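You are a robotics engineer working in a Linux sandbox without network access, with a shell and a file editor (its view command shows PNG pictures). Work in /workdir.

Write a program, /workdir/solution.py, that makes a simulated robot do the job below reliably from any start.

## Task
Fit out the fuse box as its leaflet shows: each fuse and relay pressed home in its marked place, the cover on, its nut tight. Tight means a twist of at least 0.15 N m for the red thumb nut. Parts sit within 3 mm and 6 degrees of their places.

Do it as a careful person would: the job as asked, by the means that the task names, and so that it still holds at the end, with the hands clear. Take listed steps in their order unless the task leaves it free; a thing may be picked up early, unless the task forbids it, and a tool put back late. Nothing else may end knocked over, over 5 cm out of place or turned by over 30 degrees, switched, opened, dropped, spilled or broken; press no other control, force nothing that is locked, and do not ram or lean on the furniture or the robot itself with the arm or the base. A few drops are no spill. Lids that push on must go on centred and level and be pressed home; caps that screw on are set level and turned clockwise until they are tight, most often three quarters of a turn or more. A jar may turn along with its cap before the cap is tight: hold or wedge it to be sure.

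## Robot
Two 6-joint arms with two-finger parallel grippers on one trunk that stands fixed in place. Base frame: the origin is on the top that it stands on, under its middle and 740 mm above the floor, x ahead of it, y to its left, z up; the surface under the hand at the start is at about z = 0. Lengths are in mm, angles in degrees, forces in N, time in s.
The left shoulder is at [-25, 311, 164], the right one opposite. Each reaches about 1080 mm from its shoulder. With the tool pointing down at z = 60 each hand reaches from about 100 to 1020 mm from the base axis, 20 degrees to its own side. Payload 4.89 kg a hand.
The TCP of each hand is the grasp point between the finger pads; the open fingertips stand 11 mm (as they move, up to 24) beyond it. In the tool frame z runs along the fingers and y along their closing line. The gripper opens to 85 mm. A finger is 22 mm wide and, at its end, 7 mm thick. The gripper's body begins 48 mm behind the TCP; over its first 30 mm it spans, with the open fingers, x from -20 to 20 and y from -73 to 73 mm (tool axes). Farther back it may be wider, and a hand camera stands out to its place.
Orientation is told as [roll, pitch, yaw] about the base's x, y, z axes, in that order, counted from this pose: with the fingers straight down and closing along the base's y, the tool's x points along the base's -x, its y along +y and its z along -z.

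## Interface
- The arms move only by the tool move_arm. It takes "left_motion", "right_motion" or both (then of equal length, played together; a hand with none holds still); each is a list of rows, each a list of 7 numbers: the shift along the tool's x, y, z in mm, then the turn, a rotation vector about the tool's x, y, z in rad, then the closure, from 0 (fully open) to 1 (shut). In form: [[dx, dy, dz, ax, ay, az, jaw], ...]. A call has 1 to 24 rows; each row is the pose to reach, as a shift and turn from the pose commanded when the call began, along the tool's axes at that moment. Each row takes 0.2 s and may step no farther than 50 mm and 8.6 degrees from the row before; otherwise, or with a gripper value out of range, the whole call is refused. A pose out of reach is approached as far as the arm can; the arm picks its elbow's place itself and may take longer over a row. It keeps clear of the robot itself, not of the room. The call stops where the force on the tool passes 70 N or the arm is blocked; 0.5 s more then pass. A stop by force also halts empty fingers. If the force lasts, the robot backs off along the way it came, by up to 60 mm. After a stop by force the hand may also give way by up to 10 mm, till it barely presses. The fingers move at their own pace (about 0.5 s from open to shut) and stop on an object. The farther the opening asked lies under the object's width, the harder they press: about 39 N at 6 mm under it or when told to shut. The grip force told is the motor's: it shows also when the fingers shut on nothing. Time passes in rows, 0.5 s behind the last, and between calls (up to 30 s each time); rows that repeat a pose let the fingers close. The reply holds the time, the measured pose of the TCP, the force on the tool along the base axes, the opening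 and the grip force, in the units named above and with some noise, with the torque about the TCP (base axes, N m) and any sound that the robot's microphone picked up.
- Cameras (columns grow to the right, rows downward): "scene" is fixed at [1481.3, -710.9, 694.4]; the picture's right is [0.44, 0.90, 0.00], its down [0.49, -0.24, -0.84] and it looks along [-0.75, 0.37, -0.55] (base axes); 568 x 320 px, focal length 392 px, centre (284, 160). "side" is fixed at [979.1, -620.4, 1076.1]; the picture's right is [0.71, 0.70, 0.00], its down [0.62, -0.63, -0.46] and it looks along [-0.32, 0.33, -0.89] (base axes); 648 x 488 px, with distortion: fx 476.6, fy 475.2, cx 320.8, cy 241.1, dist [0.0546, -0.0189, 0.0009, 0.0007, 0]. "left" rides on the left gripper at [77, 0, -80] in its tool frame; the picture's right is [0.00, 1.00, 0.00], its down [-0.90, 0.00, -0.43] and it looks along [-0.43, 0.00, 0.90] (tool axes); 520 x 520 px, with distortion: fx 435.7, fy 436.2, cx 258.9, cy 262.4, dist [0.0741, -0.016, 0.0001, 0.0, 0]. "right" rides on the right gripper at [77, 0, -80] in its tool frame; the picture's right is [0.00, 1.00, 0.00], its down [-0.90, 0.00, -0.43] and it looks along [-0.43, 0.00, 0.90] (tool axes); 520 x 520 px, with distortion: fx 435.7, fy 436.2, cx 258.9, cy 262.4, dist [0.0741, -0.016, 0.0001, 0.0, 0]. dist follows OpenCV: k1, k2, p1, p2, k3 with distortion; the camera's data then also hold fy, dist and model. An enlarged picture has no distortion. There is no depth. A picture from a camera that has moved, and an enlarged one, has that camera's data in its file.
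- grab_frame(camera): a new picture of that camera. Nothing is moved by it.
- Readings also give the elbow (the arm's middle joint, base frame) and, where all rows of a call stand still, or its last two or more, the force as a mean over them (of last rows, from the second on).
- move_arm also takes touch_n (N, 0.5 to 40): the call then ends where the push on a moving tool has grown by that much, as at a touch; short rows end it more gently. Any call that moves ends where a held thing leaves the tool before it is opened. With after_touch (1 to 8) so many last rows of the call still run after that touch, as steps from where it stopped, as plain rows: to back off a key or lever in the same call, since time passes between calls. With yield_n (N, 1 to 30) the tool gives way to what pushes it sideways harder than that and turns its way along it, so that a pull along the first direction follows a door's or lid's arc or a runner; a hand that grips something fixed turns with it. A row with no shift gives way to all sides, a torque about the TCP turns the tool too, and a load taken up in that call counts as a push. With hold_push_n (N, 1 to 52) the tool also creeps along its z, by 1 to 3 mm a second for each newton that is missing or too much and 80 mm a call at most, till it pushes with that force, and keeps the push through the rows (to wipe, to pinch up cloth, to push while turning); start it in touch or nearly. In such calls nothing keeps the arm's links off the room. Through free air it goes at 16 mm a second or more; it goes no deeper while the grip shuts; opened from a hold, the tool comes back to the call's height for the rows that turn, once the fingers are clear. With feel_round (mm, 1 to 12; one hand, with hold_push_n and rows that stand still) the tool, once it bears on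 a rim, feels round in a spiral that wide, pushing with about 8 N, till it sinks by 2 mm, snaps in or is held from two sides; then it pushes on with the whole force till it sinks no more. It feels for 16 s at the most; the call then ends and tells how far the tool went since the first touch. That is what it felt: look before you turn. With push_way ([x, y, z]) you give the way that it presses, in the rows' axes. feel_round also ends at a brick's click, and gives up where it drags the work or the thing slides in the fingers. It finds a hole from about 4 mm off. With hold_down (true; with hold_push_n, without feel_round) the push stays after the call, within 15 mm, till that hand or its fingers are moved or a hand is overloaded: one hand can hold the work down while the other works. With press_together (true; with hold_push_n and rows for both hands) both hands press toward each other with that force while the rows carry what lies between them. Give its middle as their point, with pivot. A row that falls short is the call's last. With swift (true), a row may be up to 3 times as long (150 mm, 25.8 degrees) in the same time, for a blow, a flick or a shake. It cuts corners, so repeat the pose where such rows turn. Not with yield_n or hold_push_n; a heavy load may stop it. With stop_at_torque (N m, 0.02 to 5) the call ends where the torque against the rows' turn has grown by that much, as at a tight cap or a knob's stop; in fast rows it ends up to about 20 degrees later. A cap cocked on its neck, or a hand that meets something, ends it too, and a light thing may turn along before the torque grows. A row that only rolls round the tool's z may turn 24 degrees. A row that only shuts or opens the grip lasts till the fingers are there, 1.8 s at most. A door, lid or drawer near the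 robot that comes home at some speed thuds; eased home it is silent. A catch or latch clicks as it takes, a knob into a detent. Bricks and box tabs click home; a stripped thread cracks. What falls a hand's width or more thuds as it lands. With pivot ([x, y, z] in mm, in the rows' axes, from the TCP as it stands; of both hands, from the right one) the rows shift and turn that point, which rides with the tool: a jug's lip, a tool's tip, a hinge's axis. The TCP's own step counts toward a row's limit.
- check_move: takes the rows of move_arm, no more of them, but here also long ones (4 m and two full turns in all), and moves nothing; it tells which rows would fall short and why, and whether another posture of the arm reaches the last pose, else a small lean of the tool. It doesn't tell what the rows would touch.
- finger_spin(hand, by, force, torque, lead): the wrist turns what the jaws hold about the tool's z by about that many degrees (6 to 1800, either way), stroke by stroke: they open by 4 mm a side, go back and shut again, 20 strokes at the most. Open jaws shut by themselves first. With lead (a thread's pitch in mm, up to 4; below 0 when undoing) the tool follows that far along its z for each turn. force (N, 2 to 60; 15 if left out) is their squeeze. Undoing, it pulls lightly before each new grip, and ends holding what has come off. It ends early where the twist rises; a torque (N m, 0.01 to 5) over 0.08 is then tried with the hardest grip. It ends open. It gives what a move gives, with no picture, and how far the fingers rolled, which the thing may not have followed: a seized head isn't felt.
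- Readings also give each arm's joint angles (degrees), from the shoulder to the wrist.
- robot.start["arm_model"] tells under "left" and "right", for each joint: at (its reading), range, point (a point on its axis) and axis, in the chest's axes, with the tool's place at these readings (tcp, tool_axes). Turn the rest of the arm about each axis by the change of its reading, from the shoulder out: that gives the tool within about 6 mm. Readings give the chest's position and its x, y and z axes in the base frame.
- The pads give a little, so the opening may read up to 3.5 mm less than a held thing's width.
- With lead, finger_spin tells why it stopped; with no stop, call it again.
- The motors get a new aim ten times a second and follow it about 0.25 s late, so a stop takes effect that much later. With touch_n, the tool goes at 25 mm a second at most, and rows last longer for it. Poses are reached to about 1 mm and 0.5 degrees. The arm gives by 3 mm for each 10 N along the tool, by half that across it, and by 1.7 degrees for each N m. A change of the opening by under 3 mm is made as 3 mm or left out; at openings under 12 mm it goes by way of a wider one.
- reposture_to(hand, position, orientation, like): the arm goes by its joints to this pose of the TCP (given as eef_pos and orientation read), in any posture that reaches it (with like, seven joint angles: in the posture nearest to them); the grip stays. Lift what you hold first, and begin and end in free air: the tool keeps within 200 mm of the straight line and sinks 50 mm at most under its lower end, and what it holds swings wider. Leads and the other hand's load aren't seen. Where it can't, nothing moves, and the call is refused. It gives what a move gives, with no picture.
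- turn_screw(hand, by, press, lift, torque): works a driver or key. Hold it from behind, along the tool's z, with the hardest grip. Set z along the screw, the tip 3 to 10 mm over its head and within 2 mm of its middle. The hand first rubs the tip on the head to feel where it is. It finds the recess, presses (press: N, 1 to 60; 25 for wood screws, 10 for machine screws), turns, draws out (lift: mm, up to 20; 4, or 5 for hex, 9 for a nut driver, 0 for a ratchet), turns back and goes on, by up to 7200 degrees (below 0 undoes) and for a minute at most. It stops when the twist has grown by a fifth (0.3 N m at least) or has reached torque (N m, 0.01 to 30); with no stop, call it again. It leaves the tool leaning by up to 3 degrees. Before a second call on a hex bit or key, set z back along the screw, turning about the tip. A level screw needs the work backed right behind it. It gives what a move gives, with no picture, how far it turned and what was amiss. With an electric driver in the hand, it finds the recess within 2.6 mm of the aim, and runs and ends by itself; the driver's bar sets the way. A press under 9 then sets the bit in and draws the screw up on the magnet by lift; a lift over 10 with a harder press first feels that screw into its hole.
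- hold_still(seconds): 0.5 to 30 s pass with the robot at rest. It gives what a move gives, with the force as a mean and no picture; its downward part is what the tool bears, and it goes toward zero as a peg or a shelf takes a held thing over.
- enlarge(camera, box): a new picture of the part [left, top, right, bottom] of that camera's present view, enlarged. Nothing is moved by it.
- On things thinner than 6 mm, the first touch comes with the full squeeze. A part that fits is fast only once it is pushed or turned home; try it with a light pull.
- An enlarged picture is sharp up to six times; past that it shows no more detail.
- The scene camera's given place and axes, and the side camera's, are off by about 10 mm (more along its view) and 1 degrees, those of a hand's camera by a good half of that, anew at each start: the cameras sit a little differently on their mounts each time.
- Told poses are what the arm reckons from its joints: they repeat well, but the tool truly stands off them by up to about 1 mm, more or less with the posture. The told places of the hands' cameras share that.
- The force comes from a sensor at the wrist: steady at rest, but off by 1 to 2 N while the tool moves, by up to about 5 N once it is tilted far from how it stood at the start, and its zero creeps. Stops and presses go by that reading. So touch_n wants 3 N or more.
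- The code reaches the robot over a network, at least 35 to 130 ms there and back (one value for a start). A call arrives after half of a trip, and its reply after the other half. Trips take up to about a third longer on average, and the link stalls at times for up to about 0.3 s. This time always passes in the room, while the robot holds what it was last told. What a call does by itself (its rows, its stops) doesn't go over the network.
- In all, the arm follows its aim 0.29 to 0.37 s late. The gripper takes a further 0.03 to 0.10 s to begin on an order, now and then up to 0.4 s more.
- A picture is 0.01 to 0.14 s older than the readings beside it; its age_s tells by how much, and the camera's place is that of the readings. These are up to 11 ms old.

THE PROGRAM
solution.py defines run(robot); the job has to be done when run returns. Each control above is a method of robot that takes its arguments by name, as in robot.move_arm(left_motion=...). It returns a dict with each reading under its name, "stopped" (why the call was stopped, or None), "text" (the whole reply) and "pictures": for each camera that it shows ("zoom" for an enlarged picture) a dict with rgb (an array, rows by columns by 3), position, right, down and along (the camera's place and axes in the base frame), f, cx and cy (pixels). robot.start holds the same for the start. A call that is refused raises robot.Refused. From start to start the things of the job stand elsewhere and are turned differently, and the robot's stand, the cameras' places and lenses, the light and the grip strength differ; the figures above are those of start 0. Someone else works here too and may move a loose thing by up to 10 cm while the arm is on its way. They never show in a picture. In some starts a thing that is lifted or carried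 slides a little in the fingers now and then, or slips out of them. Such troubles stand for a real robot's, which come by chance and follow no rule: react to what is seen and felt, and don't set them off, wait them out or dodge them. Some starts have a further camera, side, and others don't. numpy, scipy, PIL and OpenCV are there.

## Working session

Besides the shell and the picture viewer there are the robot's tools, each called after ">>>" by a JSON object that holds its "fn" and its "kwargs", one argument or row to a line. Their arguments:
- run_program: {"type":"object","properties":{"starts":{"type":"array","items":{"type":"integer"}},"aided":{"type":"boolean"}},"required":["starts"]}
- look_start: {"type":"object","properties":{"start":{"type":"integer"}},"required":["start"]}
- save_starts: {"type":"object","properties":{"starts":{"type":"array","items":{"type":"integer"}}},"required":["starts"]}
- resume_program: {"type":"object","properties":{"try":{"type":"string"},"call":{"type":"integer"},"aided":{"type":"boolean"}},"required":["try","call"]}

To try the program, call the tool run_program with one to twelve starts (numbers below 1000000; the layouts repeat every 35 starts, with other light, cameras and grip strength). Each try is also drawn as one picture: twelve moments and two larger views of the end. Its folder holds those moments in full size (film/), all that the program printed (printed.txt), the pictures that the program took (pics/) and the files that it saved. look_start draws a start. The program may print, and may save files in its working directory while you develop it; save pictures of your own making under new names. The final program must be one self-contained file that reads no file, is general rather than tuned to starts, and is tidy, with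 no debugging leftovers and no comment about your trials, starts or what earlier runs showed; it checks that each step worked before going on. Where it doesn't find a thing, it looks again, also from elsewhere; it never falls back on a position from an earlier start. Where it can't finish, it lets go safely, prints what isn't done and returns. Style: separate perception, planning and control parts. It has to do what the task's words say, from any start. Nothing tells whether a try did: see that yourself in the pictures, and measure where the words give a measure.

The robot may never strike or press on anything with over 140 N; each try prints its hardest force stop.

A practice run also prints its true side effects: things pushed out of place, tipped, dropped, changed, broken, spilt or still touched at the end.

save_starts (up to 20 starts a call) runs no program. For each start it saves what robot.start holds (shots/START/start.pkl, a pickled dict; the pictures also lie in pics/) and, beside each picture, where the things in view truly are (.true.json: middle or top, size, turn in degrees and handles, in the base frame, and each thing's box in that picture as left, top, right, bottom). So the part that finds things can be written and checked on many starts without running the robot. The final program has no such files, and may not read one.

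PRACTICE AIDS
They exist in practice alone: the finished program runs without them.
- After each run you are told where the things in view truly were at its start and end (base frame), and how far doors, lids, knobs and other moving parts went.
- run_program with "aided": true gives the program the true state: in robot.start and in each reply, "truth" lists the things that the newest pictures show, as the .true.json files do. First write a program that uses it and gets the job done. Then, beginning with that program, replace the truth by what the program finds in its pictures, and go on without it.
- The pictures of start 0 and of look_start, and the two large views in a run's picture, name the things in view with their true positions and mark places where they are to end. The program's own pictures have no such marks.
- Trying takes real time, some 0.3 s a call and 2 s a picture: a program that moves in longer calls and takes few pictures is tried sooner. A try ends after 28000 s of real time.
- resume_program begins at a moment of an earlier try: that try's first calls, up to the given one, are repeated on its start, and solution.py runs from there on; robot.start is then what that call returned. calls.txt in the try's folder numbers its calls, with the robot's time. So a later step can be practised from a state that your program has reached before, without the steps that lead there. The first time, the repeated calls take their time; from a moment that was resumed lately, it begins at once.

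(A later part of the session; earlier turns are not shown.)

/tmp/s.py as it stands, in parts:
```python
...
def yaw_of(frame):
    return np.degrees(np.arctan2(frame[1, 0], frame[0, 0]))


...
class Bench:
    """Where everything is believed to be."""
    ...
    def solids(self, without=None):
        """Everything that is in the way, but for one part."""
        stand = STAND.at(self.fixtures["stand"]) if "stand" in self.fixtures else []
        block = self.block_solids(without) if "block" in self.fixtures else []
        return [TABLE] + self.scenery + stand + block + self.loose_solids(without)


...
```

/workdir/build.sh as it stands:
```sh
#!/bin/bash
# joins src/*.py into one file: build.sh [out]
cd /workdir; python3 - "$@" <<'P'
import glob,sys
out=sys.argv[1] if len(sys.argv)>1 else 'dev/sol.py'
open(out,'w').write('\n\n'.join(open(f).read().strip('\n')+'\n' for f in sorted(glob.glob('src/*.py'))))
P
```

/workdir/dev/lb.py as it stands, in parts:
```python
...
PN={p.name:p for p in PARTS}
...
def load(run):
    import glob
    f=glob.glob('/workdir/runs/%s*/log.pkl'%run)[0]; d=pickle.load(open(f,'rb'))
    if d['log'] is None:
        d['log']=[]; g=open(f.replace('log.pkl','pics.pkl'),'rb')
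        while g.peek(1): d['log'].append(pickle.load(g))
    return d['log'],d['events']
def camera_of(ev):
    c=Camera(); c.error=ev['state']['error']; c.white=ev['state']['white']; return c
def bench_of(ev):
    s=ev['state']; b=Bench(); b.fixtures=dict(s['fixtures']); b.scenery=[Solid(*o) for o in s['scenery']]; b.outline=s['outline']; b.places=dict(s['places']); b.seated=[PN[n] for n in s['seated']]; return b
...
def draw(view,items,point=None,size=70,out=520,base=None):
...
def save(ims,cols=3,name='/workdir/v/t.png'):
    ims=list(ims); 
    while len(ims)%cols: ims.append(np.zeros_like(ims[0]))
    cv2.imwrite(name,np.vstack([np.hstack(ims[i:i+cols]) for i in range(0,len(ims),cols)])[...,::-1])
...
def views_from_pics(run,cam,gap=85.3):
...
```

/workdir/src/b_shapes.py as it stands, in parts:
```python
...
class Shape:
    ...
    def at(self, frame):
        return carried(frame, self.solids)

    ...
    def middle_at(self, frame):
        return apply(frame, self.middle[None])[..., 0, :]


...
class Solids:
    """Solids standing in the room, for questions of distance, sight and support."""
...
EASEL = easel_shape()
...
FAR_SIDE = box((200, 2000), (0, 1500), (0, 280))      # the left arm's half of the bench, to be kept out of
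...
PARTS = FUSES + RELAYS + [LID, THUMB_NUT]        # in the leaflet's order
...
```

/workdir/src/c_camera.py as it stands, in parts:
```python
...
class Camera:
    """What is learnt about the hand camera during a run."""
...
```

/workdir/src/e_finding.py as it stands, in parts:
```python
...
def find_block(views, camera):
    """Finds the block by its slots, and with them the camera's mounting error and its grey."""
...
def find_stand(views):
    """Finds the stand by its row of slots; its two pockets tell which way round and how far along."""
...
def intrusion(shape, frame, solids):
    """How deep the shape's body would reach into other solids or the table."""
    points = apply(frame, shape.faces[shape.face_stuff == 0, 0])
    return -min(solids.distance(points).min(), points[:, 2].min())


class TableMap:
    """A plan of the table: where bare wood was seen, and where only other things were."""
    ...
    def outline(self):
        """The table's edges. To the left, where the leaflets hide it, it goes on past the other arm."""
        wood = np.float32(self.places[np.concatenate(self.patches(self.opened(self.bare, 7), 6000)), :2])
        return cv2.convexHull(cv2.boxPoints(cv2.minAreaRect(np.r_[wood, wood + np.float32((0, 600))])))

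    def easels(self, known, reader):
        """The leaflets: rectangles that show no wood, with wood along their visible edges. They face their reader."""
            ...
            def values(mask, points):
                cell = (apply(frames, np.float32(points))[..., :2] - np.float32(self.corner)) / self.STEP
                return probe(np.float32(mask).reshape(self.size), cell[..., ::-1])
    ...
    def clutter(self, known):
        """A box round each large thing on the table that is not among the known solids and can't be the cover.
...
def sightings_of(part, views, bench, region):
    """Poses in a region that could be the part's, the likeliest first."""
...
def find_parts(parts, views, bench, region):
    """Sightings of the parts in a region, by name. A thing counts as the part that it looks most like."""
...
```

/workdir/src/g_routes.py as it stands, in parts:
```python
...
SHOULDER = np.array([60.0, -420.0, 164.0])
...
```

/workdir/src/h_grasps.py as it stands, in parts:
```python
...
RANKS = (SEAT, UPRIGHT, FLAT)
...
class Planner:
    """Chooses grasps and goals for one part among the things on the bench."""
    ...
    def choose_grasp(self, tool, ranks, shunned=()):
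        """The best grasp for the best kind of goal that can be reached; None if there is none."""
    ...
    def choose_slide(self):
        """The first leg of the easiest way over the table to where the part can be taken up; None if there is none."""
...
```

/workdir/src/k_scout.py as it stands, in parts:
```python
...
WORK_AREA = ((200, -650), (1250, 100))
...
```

View /workdir/v/a.png

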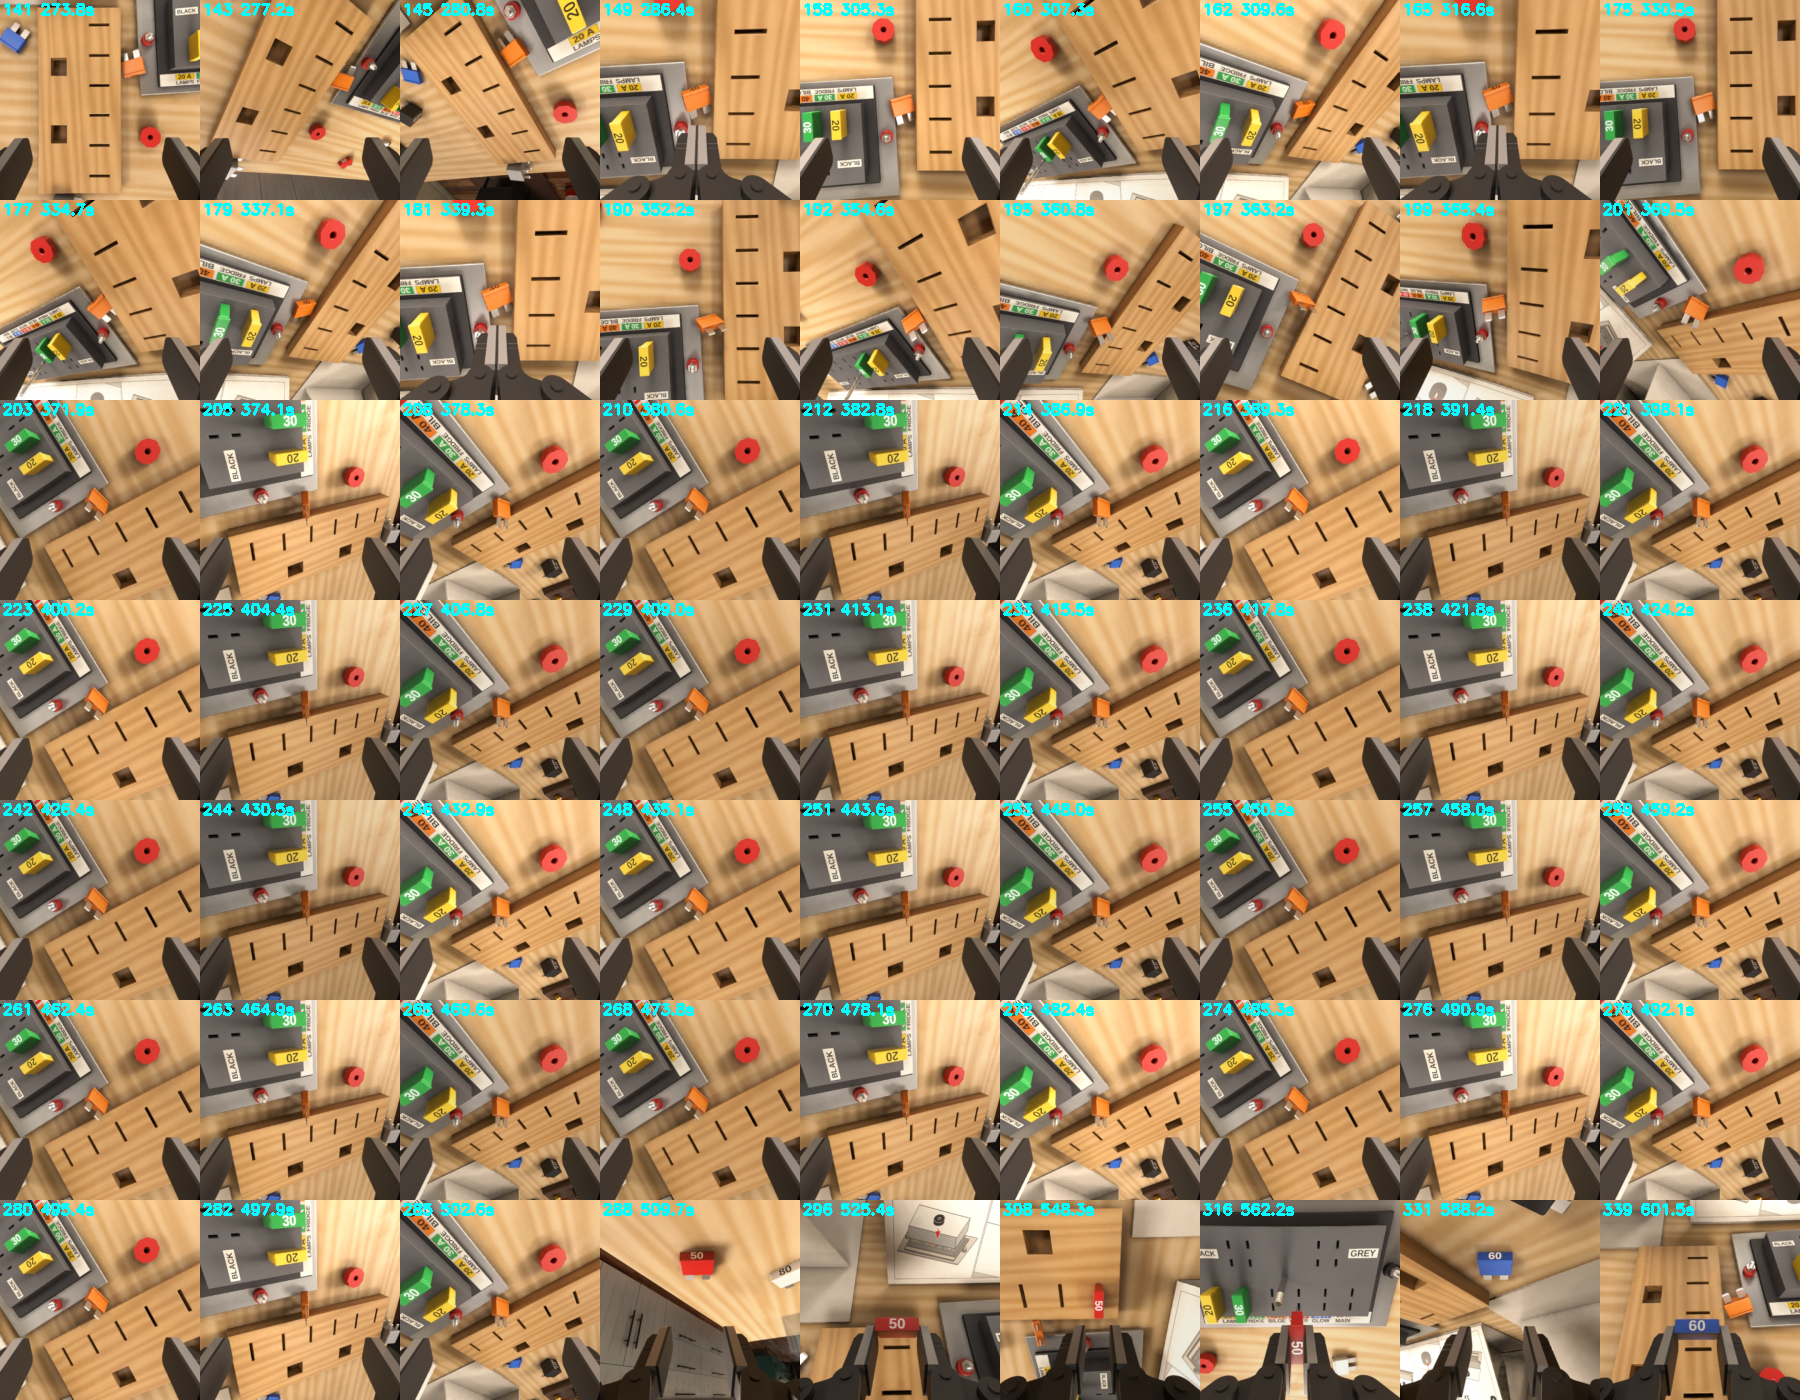

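View /workdir/v/b.png

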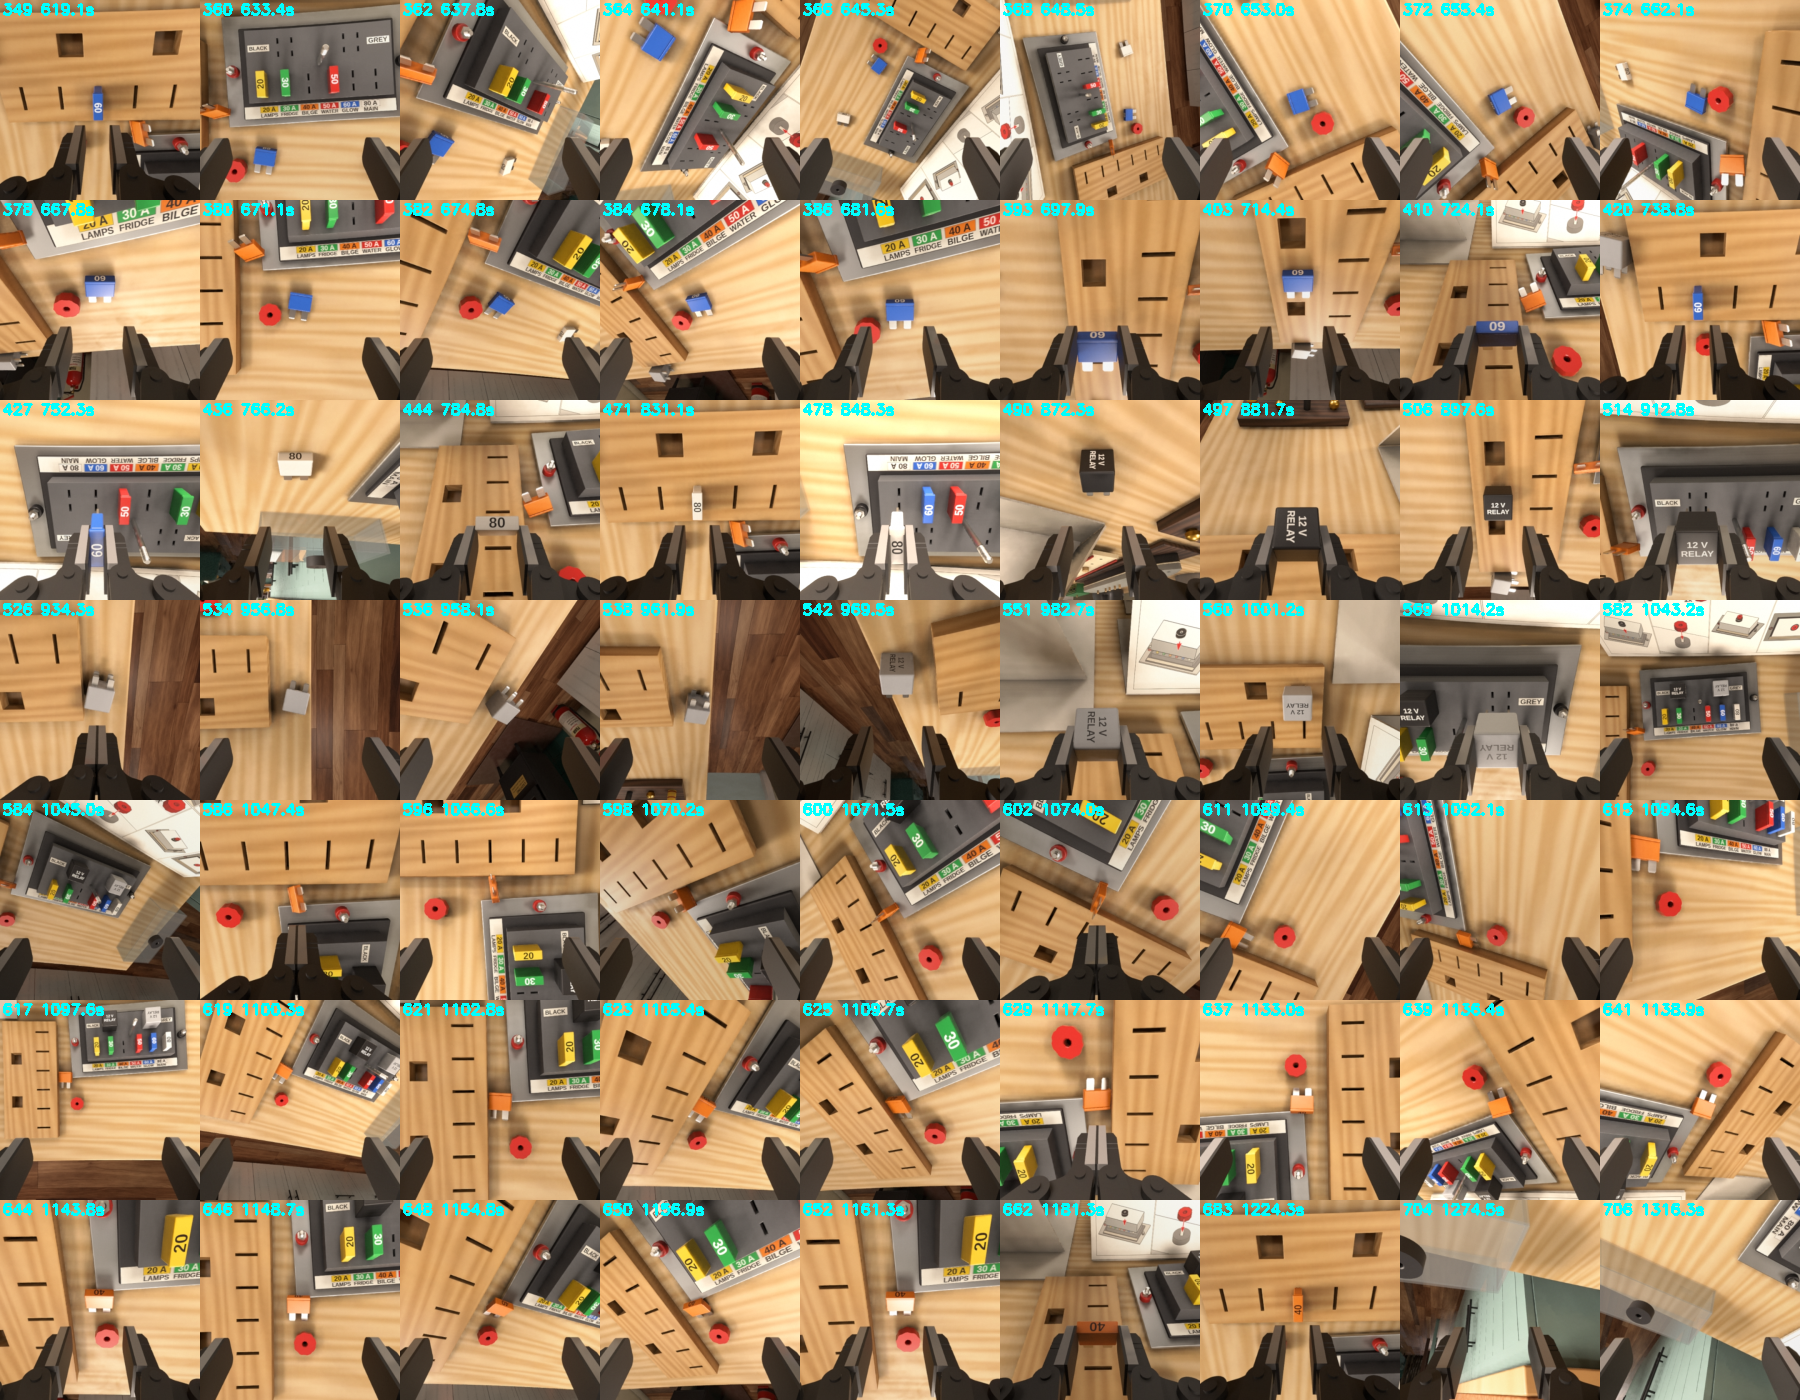

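```bash
cd /workdir && python3 - <<'P'
import cv2,glob,numpy as np,json
def sheet(run,a,b,name,c=9):
    fs=sorted(glob.glob('runs/%s/pics/*_right.png'%run))[1:]
    T={int(l.split()[0]):l.split()[1] for l in open('runs/%s/calls.txt'%run)}
    ims=[]
    for f in fs[a:b]:
        n=int(f.split('/')[-1][:3]); im=cv2.resize(cv2.imread(f),(200,200),interpolation=cv2.INTER_AREA)
        cv2.putText(im,'%d %ss'%(n,T.get(n,'')),(2,14),0,0.5,(255,255,0),2); ims.append(im)
    while len(ims)%c: ims.append(np.zeros_like(ims[0]))
    return np.vstack([np.hstack(ims[i:i+c]) for i in range(0,len(ims),c)])
cv2.imwrite('v/c.png',sheet('032_start125',9,18,''))
cv2.imwrite('v/d.png',sheet('032_start122',9,90,''))
P
```

```text
(no output)
```

View /workdir/v/c.png

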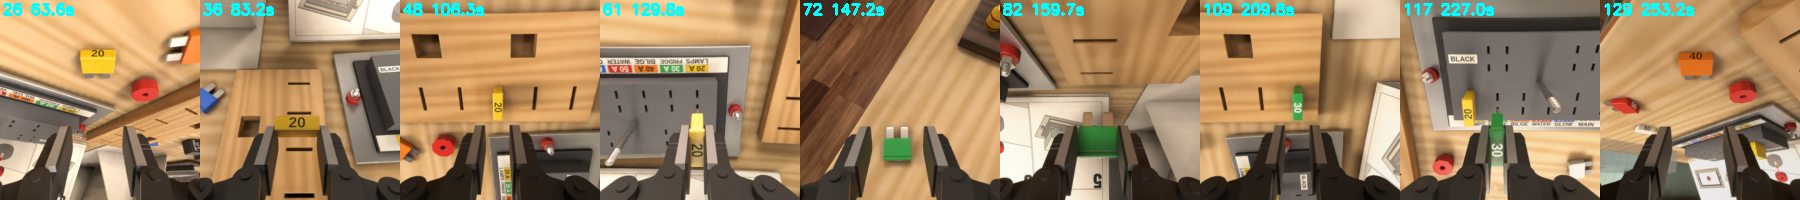

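View /workdir/v/d.png

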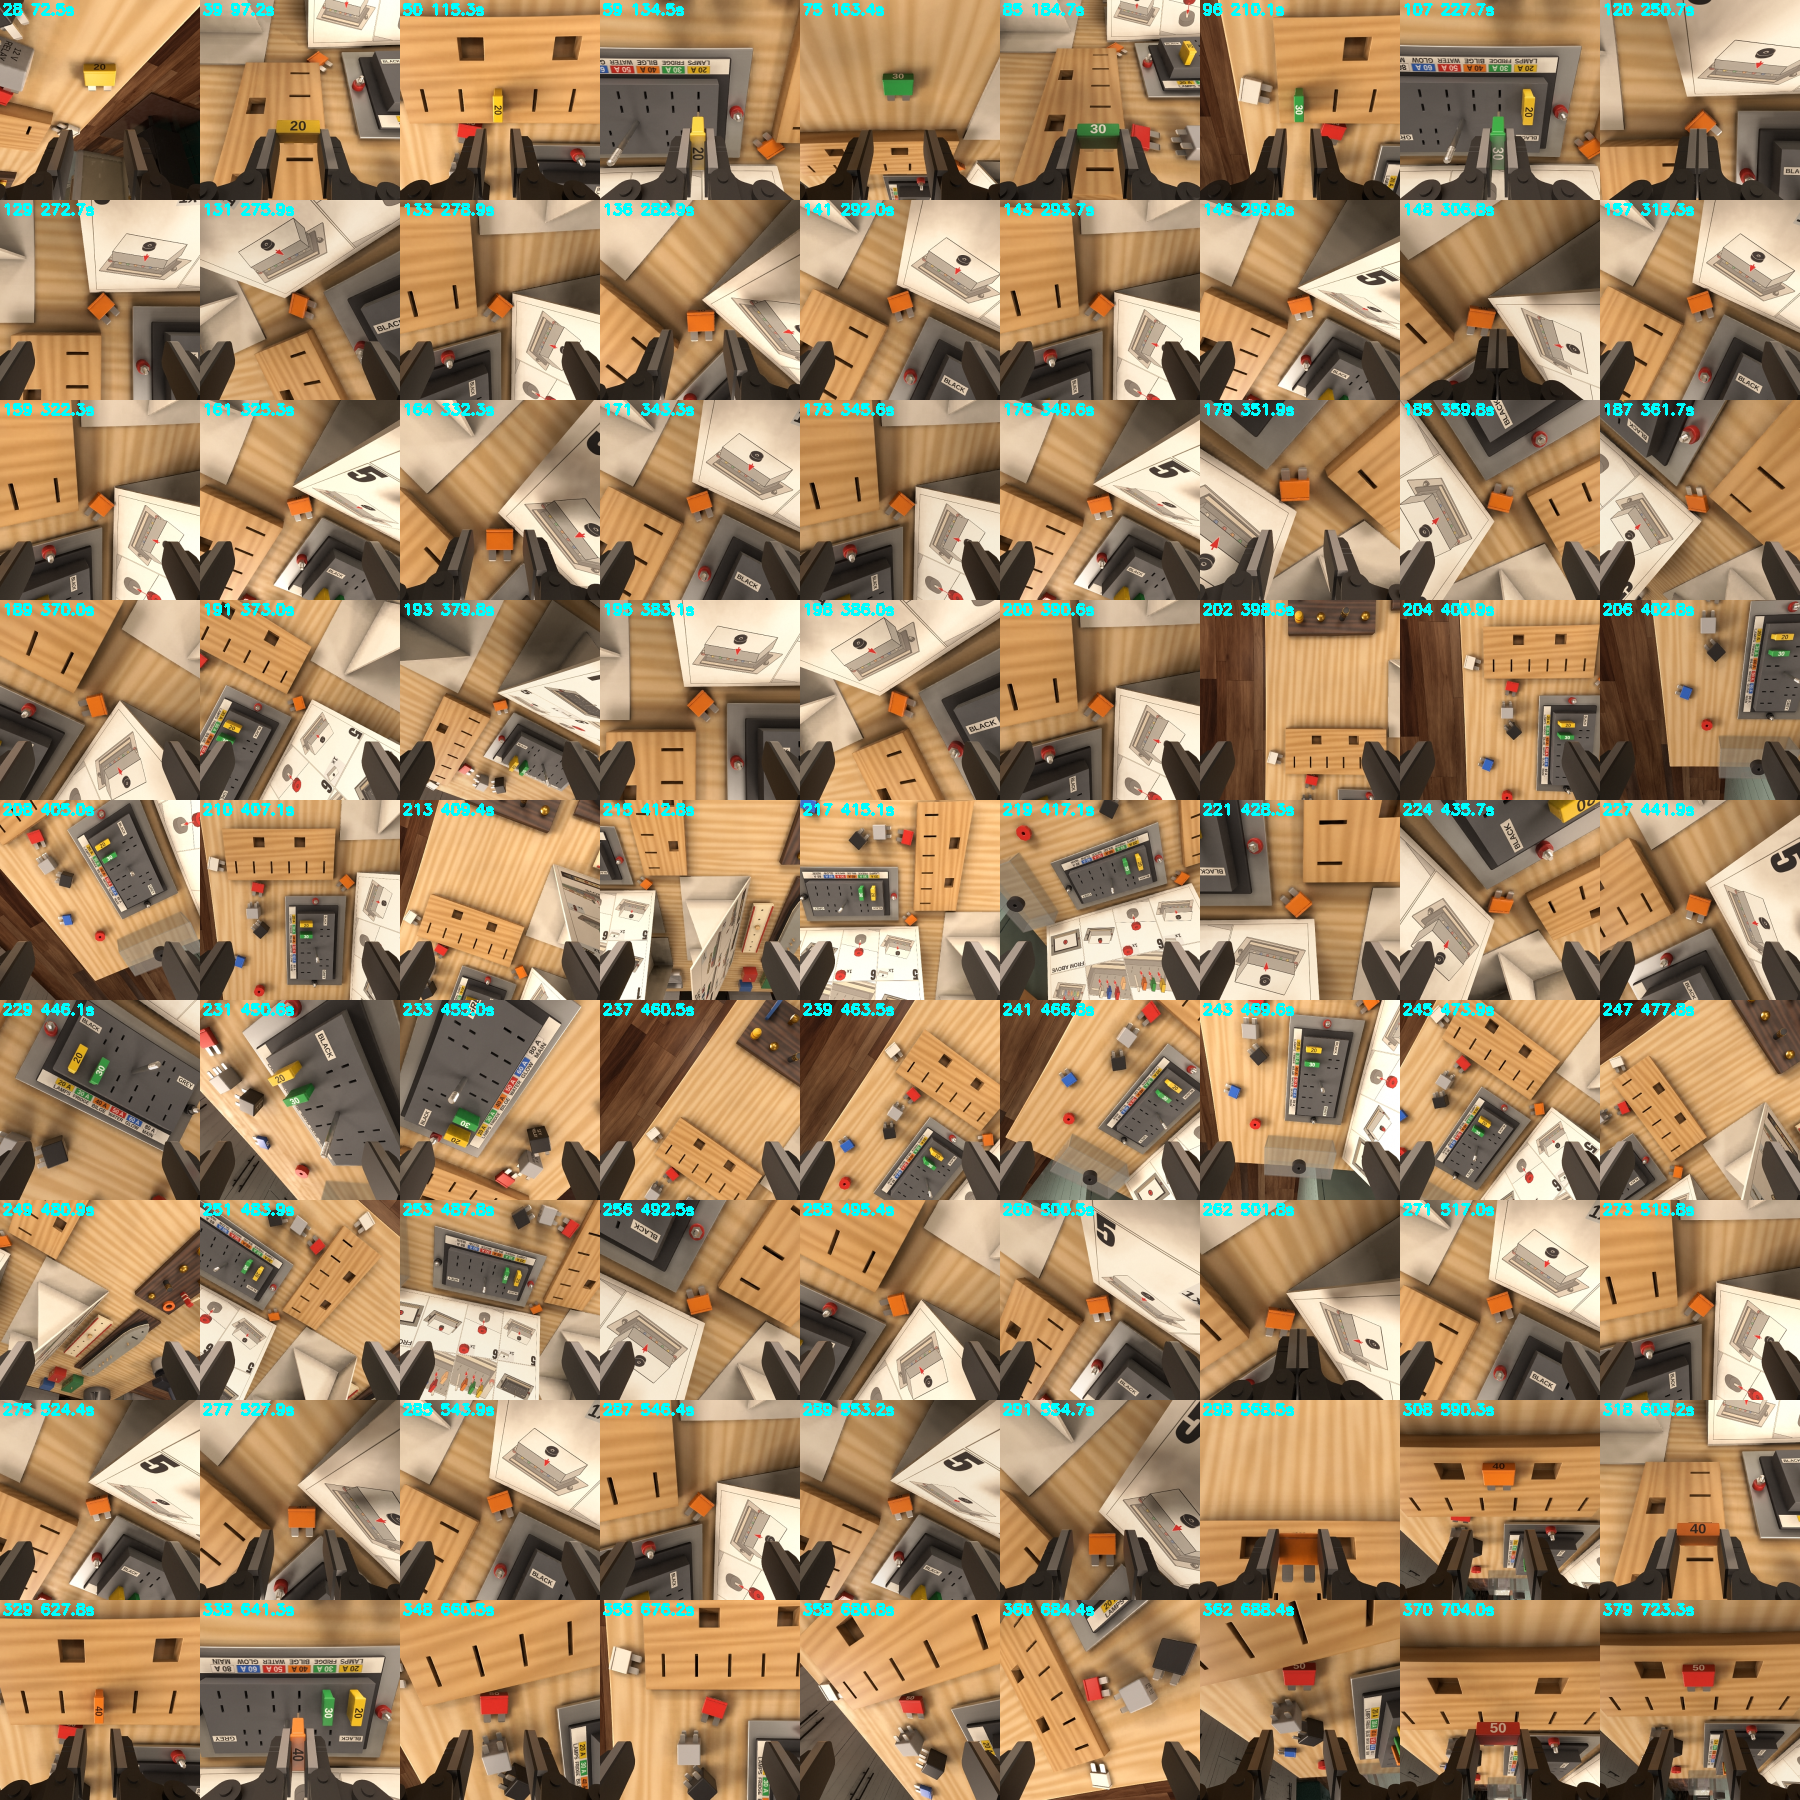

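```bash
cd /workdir && ls v | head -50; grep -rl "enlarge" runs/00*/calls.txt | head; ls runs/00*/pics/*zoom*.png 2>/dev/null | head
```

```text
a.png
b.png
c.png
d.png
m0.png
m1.png
m2.png
m3.png
marks.png
t.png
t2.png
runs/003_start0/calls.txt
runs/006_start0/calls.txt
runs/007_start0/calls.txt
runs/008_start35/calls.txt
runs/008_start36/calls.txt
runs/008_start37/calls.txt
runs/008_start38/calls.txt
runs/008_start39/calls.txt
runs/008_start40/calls.txt
runs/008_start41/calls.txt
runs/003_start0/pics/001_zoom.png
runs/003_start0/pics/002_zoom.png
runs/003_start0/pics/003_zoom.png
runs/003_start0/pics/004_zoom.png
runs/003_start0/pics/005_zoom.png
runs/003_start0/pics/006_zoom.png
runs/003_start0/pics/007_zoom.png
runs/003_start0/pics/008_zoom.png
runs/003_start0/pics/009_zoom.png
runs/003_start0/pics/010_zoom.png
```

```bash
cd /workdir && python3 - <<'P'
import cv2,glob,numpy as np
fs=sorted(glob.glob('runs/003_start0/pics/*_zoom.png'))[:6]
ims=[cv2.resize(cv2.imread(f),(520,420)) for f in fs]
cv2.imwrite('v/t.png',np.vstack([np.hstack(ims[:3]),np.hstack(ims[3:6])]))
P
```

```text
(no output)
```

View /workdir/v/t.png

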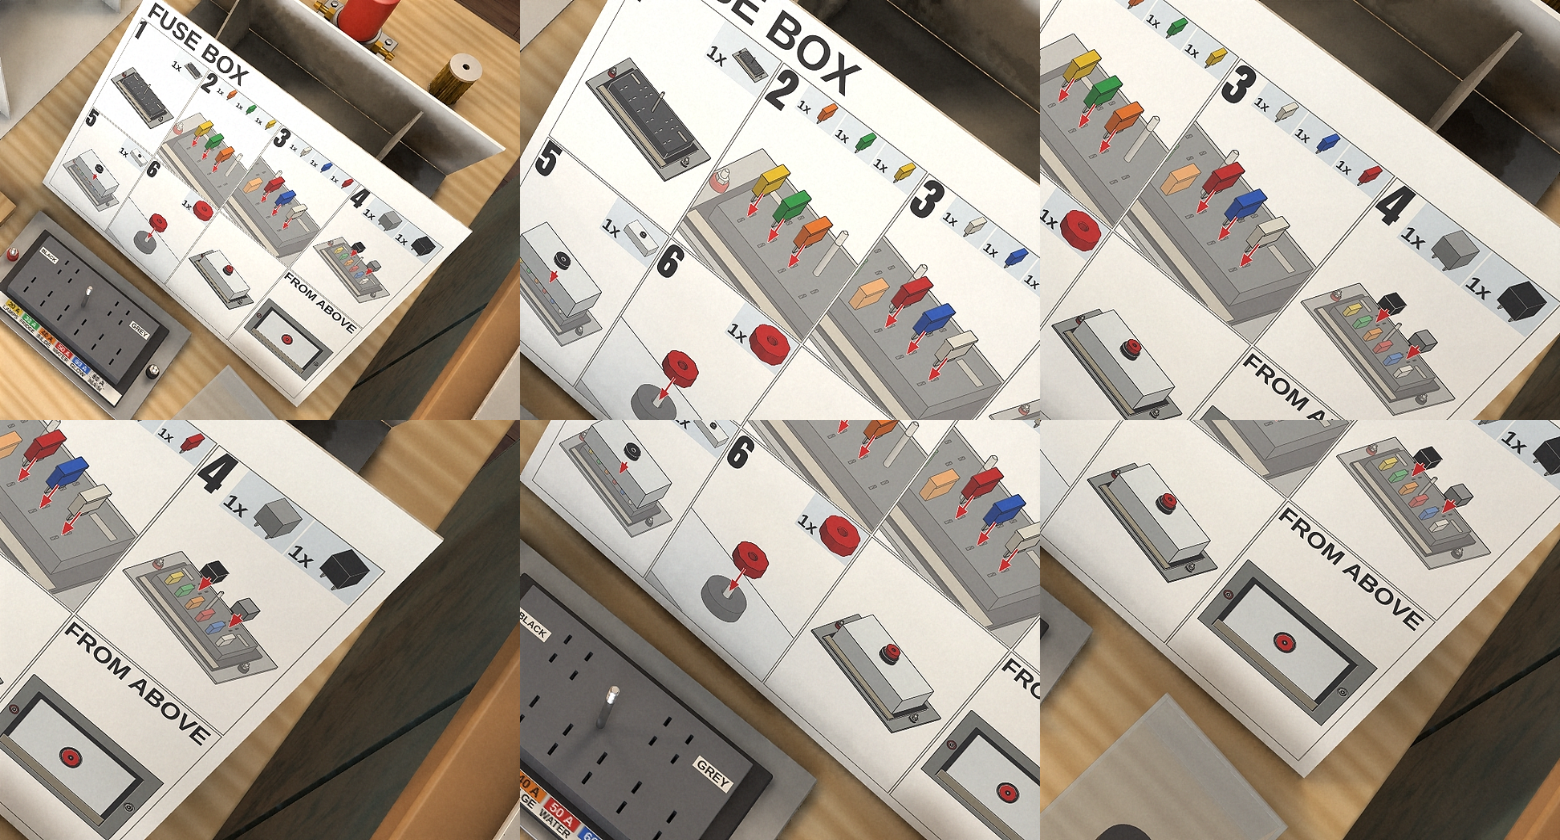

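```bash
cd /workdir && cat > dev/u1.py <<'P'
exec(open('/workdir/dev/lb.py').read())
import glob
def setup(run):
    cam=Camera(); V=views_from_pics(run,cam); N=[int(f.split('/')[-1][:3]) for f in sorted(glob.glob('/workdir/runs/%s/pics/*_right.png'%run))][1:]
    S=V[:9]; b=find_block(S,cam); s=find_stand(S); B=Bench(); B.fixtures=dict(block=b,stand=s); M=TableMap(S,WORK_AREA); B.outline=M.outline()
    B.scenery=[o for e in M.easels(B.solids()[1:],SHOULDER) for o in EASEL.at(e)]+[FAR_SIDE]
    B.places={n:x.frame for n,x in find_parts(PARTS,S,B,WORK_AREA).items()}; B.scenery+=M.clutter(B.solids()[1:])
    return B,dict(zip(N,V))
def cached(run):
    f='/tmp/%s.pk'%run; cam=Camera()
    if not os.path.exists(f):
        B,V=setup(run); c=next(iter(V.values())).camera
        pickle.dump(dict(state=dict(fixtures=B.fixtures,scenery=[tuple(o) for o in B.scenery],outline=B.outline,places=B.places,seated=[],error=c.error,white=c.white)),open(f,'wb'))
    ev=pickle.load(open(f,'rb')); cam=camera_of(ev); V=views_from_pics(run,cam); N=[int(f.split('/')[-1][:3]) for f in sorted(glob.glob('/workdir/runs/%s/pics/*_right.png'%run))][1:]
    return bench_of(ev),dict(zip(N,V))
if __name__=='__main__':
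    run=sys.argv[1]; B,V=cached(run); p=PN['orange fuse']
    for n in ('yellow fuse','green fuse'): B.places.pop(n); B.seated.append(PN[n])
    B.places.pop(p.name,None); print({k:B.fixtures[k][:2,3] for k in B.fixtures},[ (o.frame[:2,3],yaw_of(o.frame)) for o in B.scenery[::4]])
    pt=np.array(eval(sys.argv[2]),float); ims=[]
    for a in sys.argv[3:]:
        vs=[V[int(n)] for n in a.split(',')]
        R=sightings_of(p,vs,B,(pt-60,pt+60)); print(a,[(round(r.rating,2),p.shape.middle_at(r.frame),r.frame[2,:3]) for r in R[:2]])
        c=p.shape.middle_at(R[0].frame) if R else np.r_[pt,8]
        ims+=[draw(v,[(p.shape.at(R[0].frame),(0,255,0))] * 1+[(B.solids()[1:],(0,200,255))] if R else [(B.solids()[1:],(0,200,255))],c,120,330) for v in vs[:3]]
        if R:
            B.places[p.name]=R[0].frame; P=Planner(B,p); h=P.choose_grasp(vs[-1].tool,RANKS); sl=P.choose_slide()
            print('   grasp',h is not None,'slide',sl and sl[1],'intrusion %.1f'%intrusion(p.shape,R[0].frame,Solids(B.solids(p)[1:]))); B.places.pop(p.name)
    save(ims,6,'/workdir/v/%s.png'%run)
P
(python3 dev/u1.py 032_start125 "(720,-270)" 141,143,145 158,160,162 175,177,179 190,192,195 201,203,205 208,210,212 214,216,218 280,282,285 > /tmp/a.txt 2>&1 & python3 dev/u1.py 032_start122 "(712,-170)" 129,131,133 141,143,146 157,159,161 171,173,176 185,187,189 195,198,200 221,224,227 256,258,260 > /tmp/b.txt 2>&1; wait); cat /tmp/a.txt /tmp/b.txt
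```

```text
{'block': array([ 851.65, -224.27]), 'stand': array([ 646.52, -313.95])} [(array([519.6,  35.8]), np.float64(-89.90000000000002)), (array([874. , -22.8]), np.float64(1.1102230246251565e-16)), (array([1100.,  750.]), np.float64(0.0))]
141,143,145 [(np.float64(1.26), array([ 719.9 , -268.65,   10.5 ]), array([ 0.96, -0.28,  0.07]))]
   grasp False slide [ 12. -36.   0.] intrusion -2.3
158,160,162 [(np.float64(1.15), array([ 718.92, -269.06,    9.71]), array([ 0.96, -0.27,  0.09]))]
   grasp False slide [ 12. -24.   0.] intrusion -1.3
175,177,179 [(np.float64(1.16), array([ 718.83, -270.4 ,    8.99]), array([ 0.95, -0.31,  0.07]))]
   grasp False slide [ 18. -48.   0.] intrusion -0.5
190,192,195 [(np.float64(1.02), array([ 717.64, -283.42,   15.43]), array([-0.37,  0.3 , -0.88]))]
   grasp False slide None intrusion 0.5
201,203,205 [(np.float64(1.1), array([ 717.15, -284.19,   15.56]), array([-0.4 ,  0.31, -0.86]))]
   grasp False slide None intrusion 0.7
208,210,212 [(np.float64(0.94), array([ 716.45, -284.26,   14.58]), array([-0.4 ,  0.27, -0.88]))]
   grasp False slide None intrusion 1.0
214,216,218 [(np.float64(0.92), array([ 716.85, -284.24,   14.61]), array([-0.4 ,  0.29, -0.87]))]
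   grasp False slide None intrusion 1.3
280,282,285 [(np.float64(0.94), array([ 716.87, -284.2 ,   14.54]), array([-0.39,  0.3 , -0.87]))]
   grasp False slide None intrusion 1.4
{'block': array([ 866.97, -231.68]), 'stand': array([ 646.57, -314.08])} [(array([519.4,  36. ]), np.float64(-89.85000000000001)), (array([900., -33.]), np.float64(1.0500000000000003)), (array([1100.,  750.]), np.float64(0.0))]
129,131,133 [(np.float64(1.39), array([ 701.81, -157.83,    4.69]), array([1.  , 0.  , 0.03]))]
   grasp True slide [6. 0. 0.] intrusion 0.1
141,143,146 [(np.float64(1.52), array([ 701.87, -157.52,    4.69]), array([1.  , 0.  , 0.03]))]
   grasp True slide [6. 0. 0.] intrusion 0.1
157,159,161 [(np.float64(1.55), array([ 708.27, -157.69,    4.69]), array([1.  , 0.  , 0.03]))]
   grasp True slide [12.  0.  0.] intrusion 0.1
171,173,176 [(np.float64(1.52), array([ 708.47, -157.87,    4.69]), array([1.  , 0.  , 0.03]))]
   grasp True slide [12.  0.  0.] intrusion 0.1
185,187,189 [(np.float64(1.42), array([ 707.57, -156.95,    4.69]), array([1.  , 0.  , 0.03]))]
   grasp True slide [6. 0. 0.] intrusion 0.1
195,198,200 [(np.float64(1.39), array([ 708.21, -157.94,    4.69]), array([1.  , 0.  , 0.03]))]
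   grasp True slide [12.  0.  0.] intrusion 0.1
221,224,227 [(np.float64(1.34), array([ 708.2 , -157.03,    4.69]), array([1.  , 0.  , 0.03]))]
   grasp True slide [6. 0. 0.] intrusion 0.1
256,258,260 [(np.float64(1.46), array([ 708.13, -156.95,    4.69]), array([1.  , 0.  , 0.03]))]
   grasp True slide [6. 0. 0.] intrusion 0.1
```

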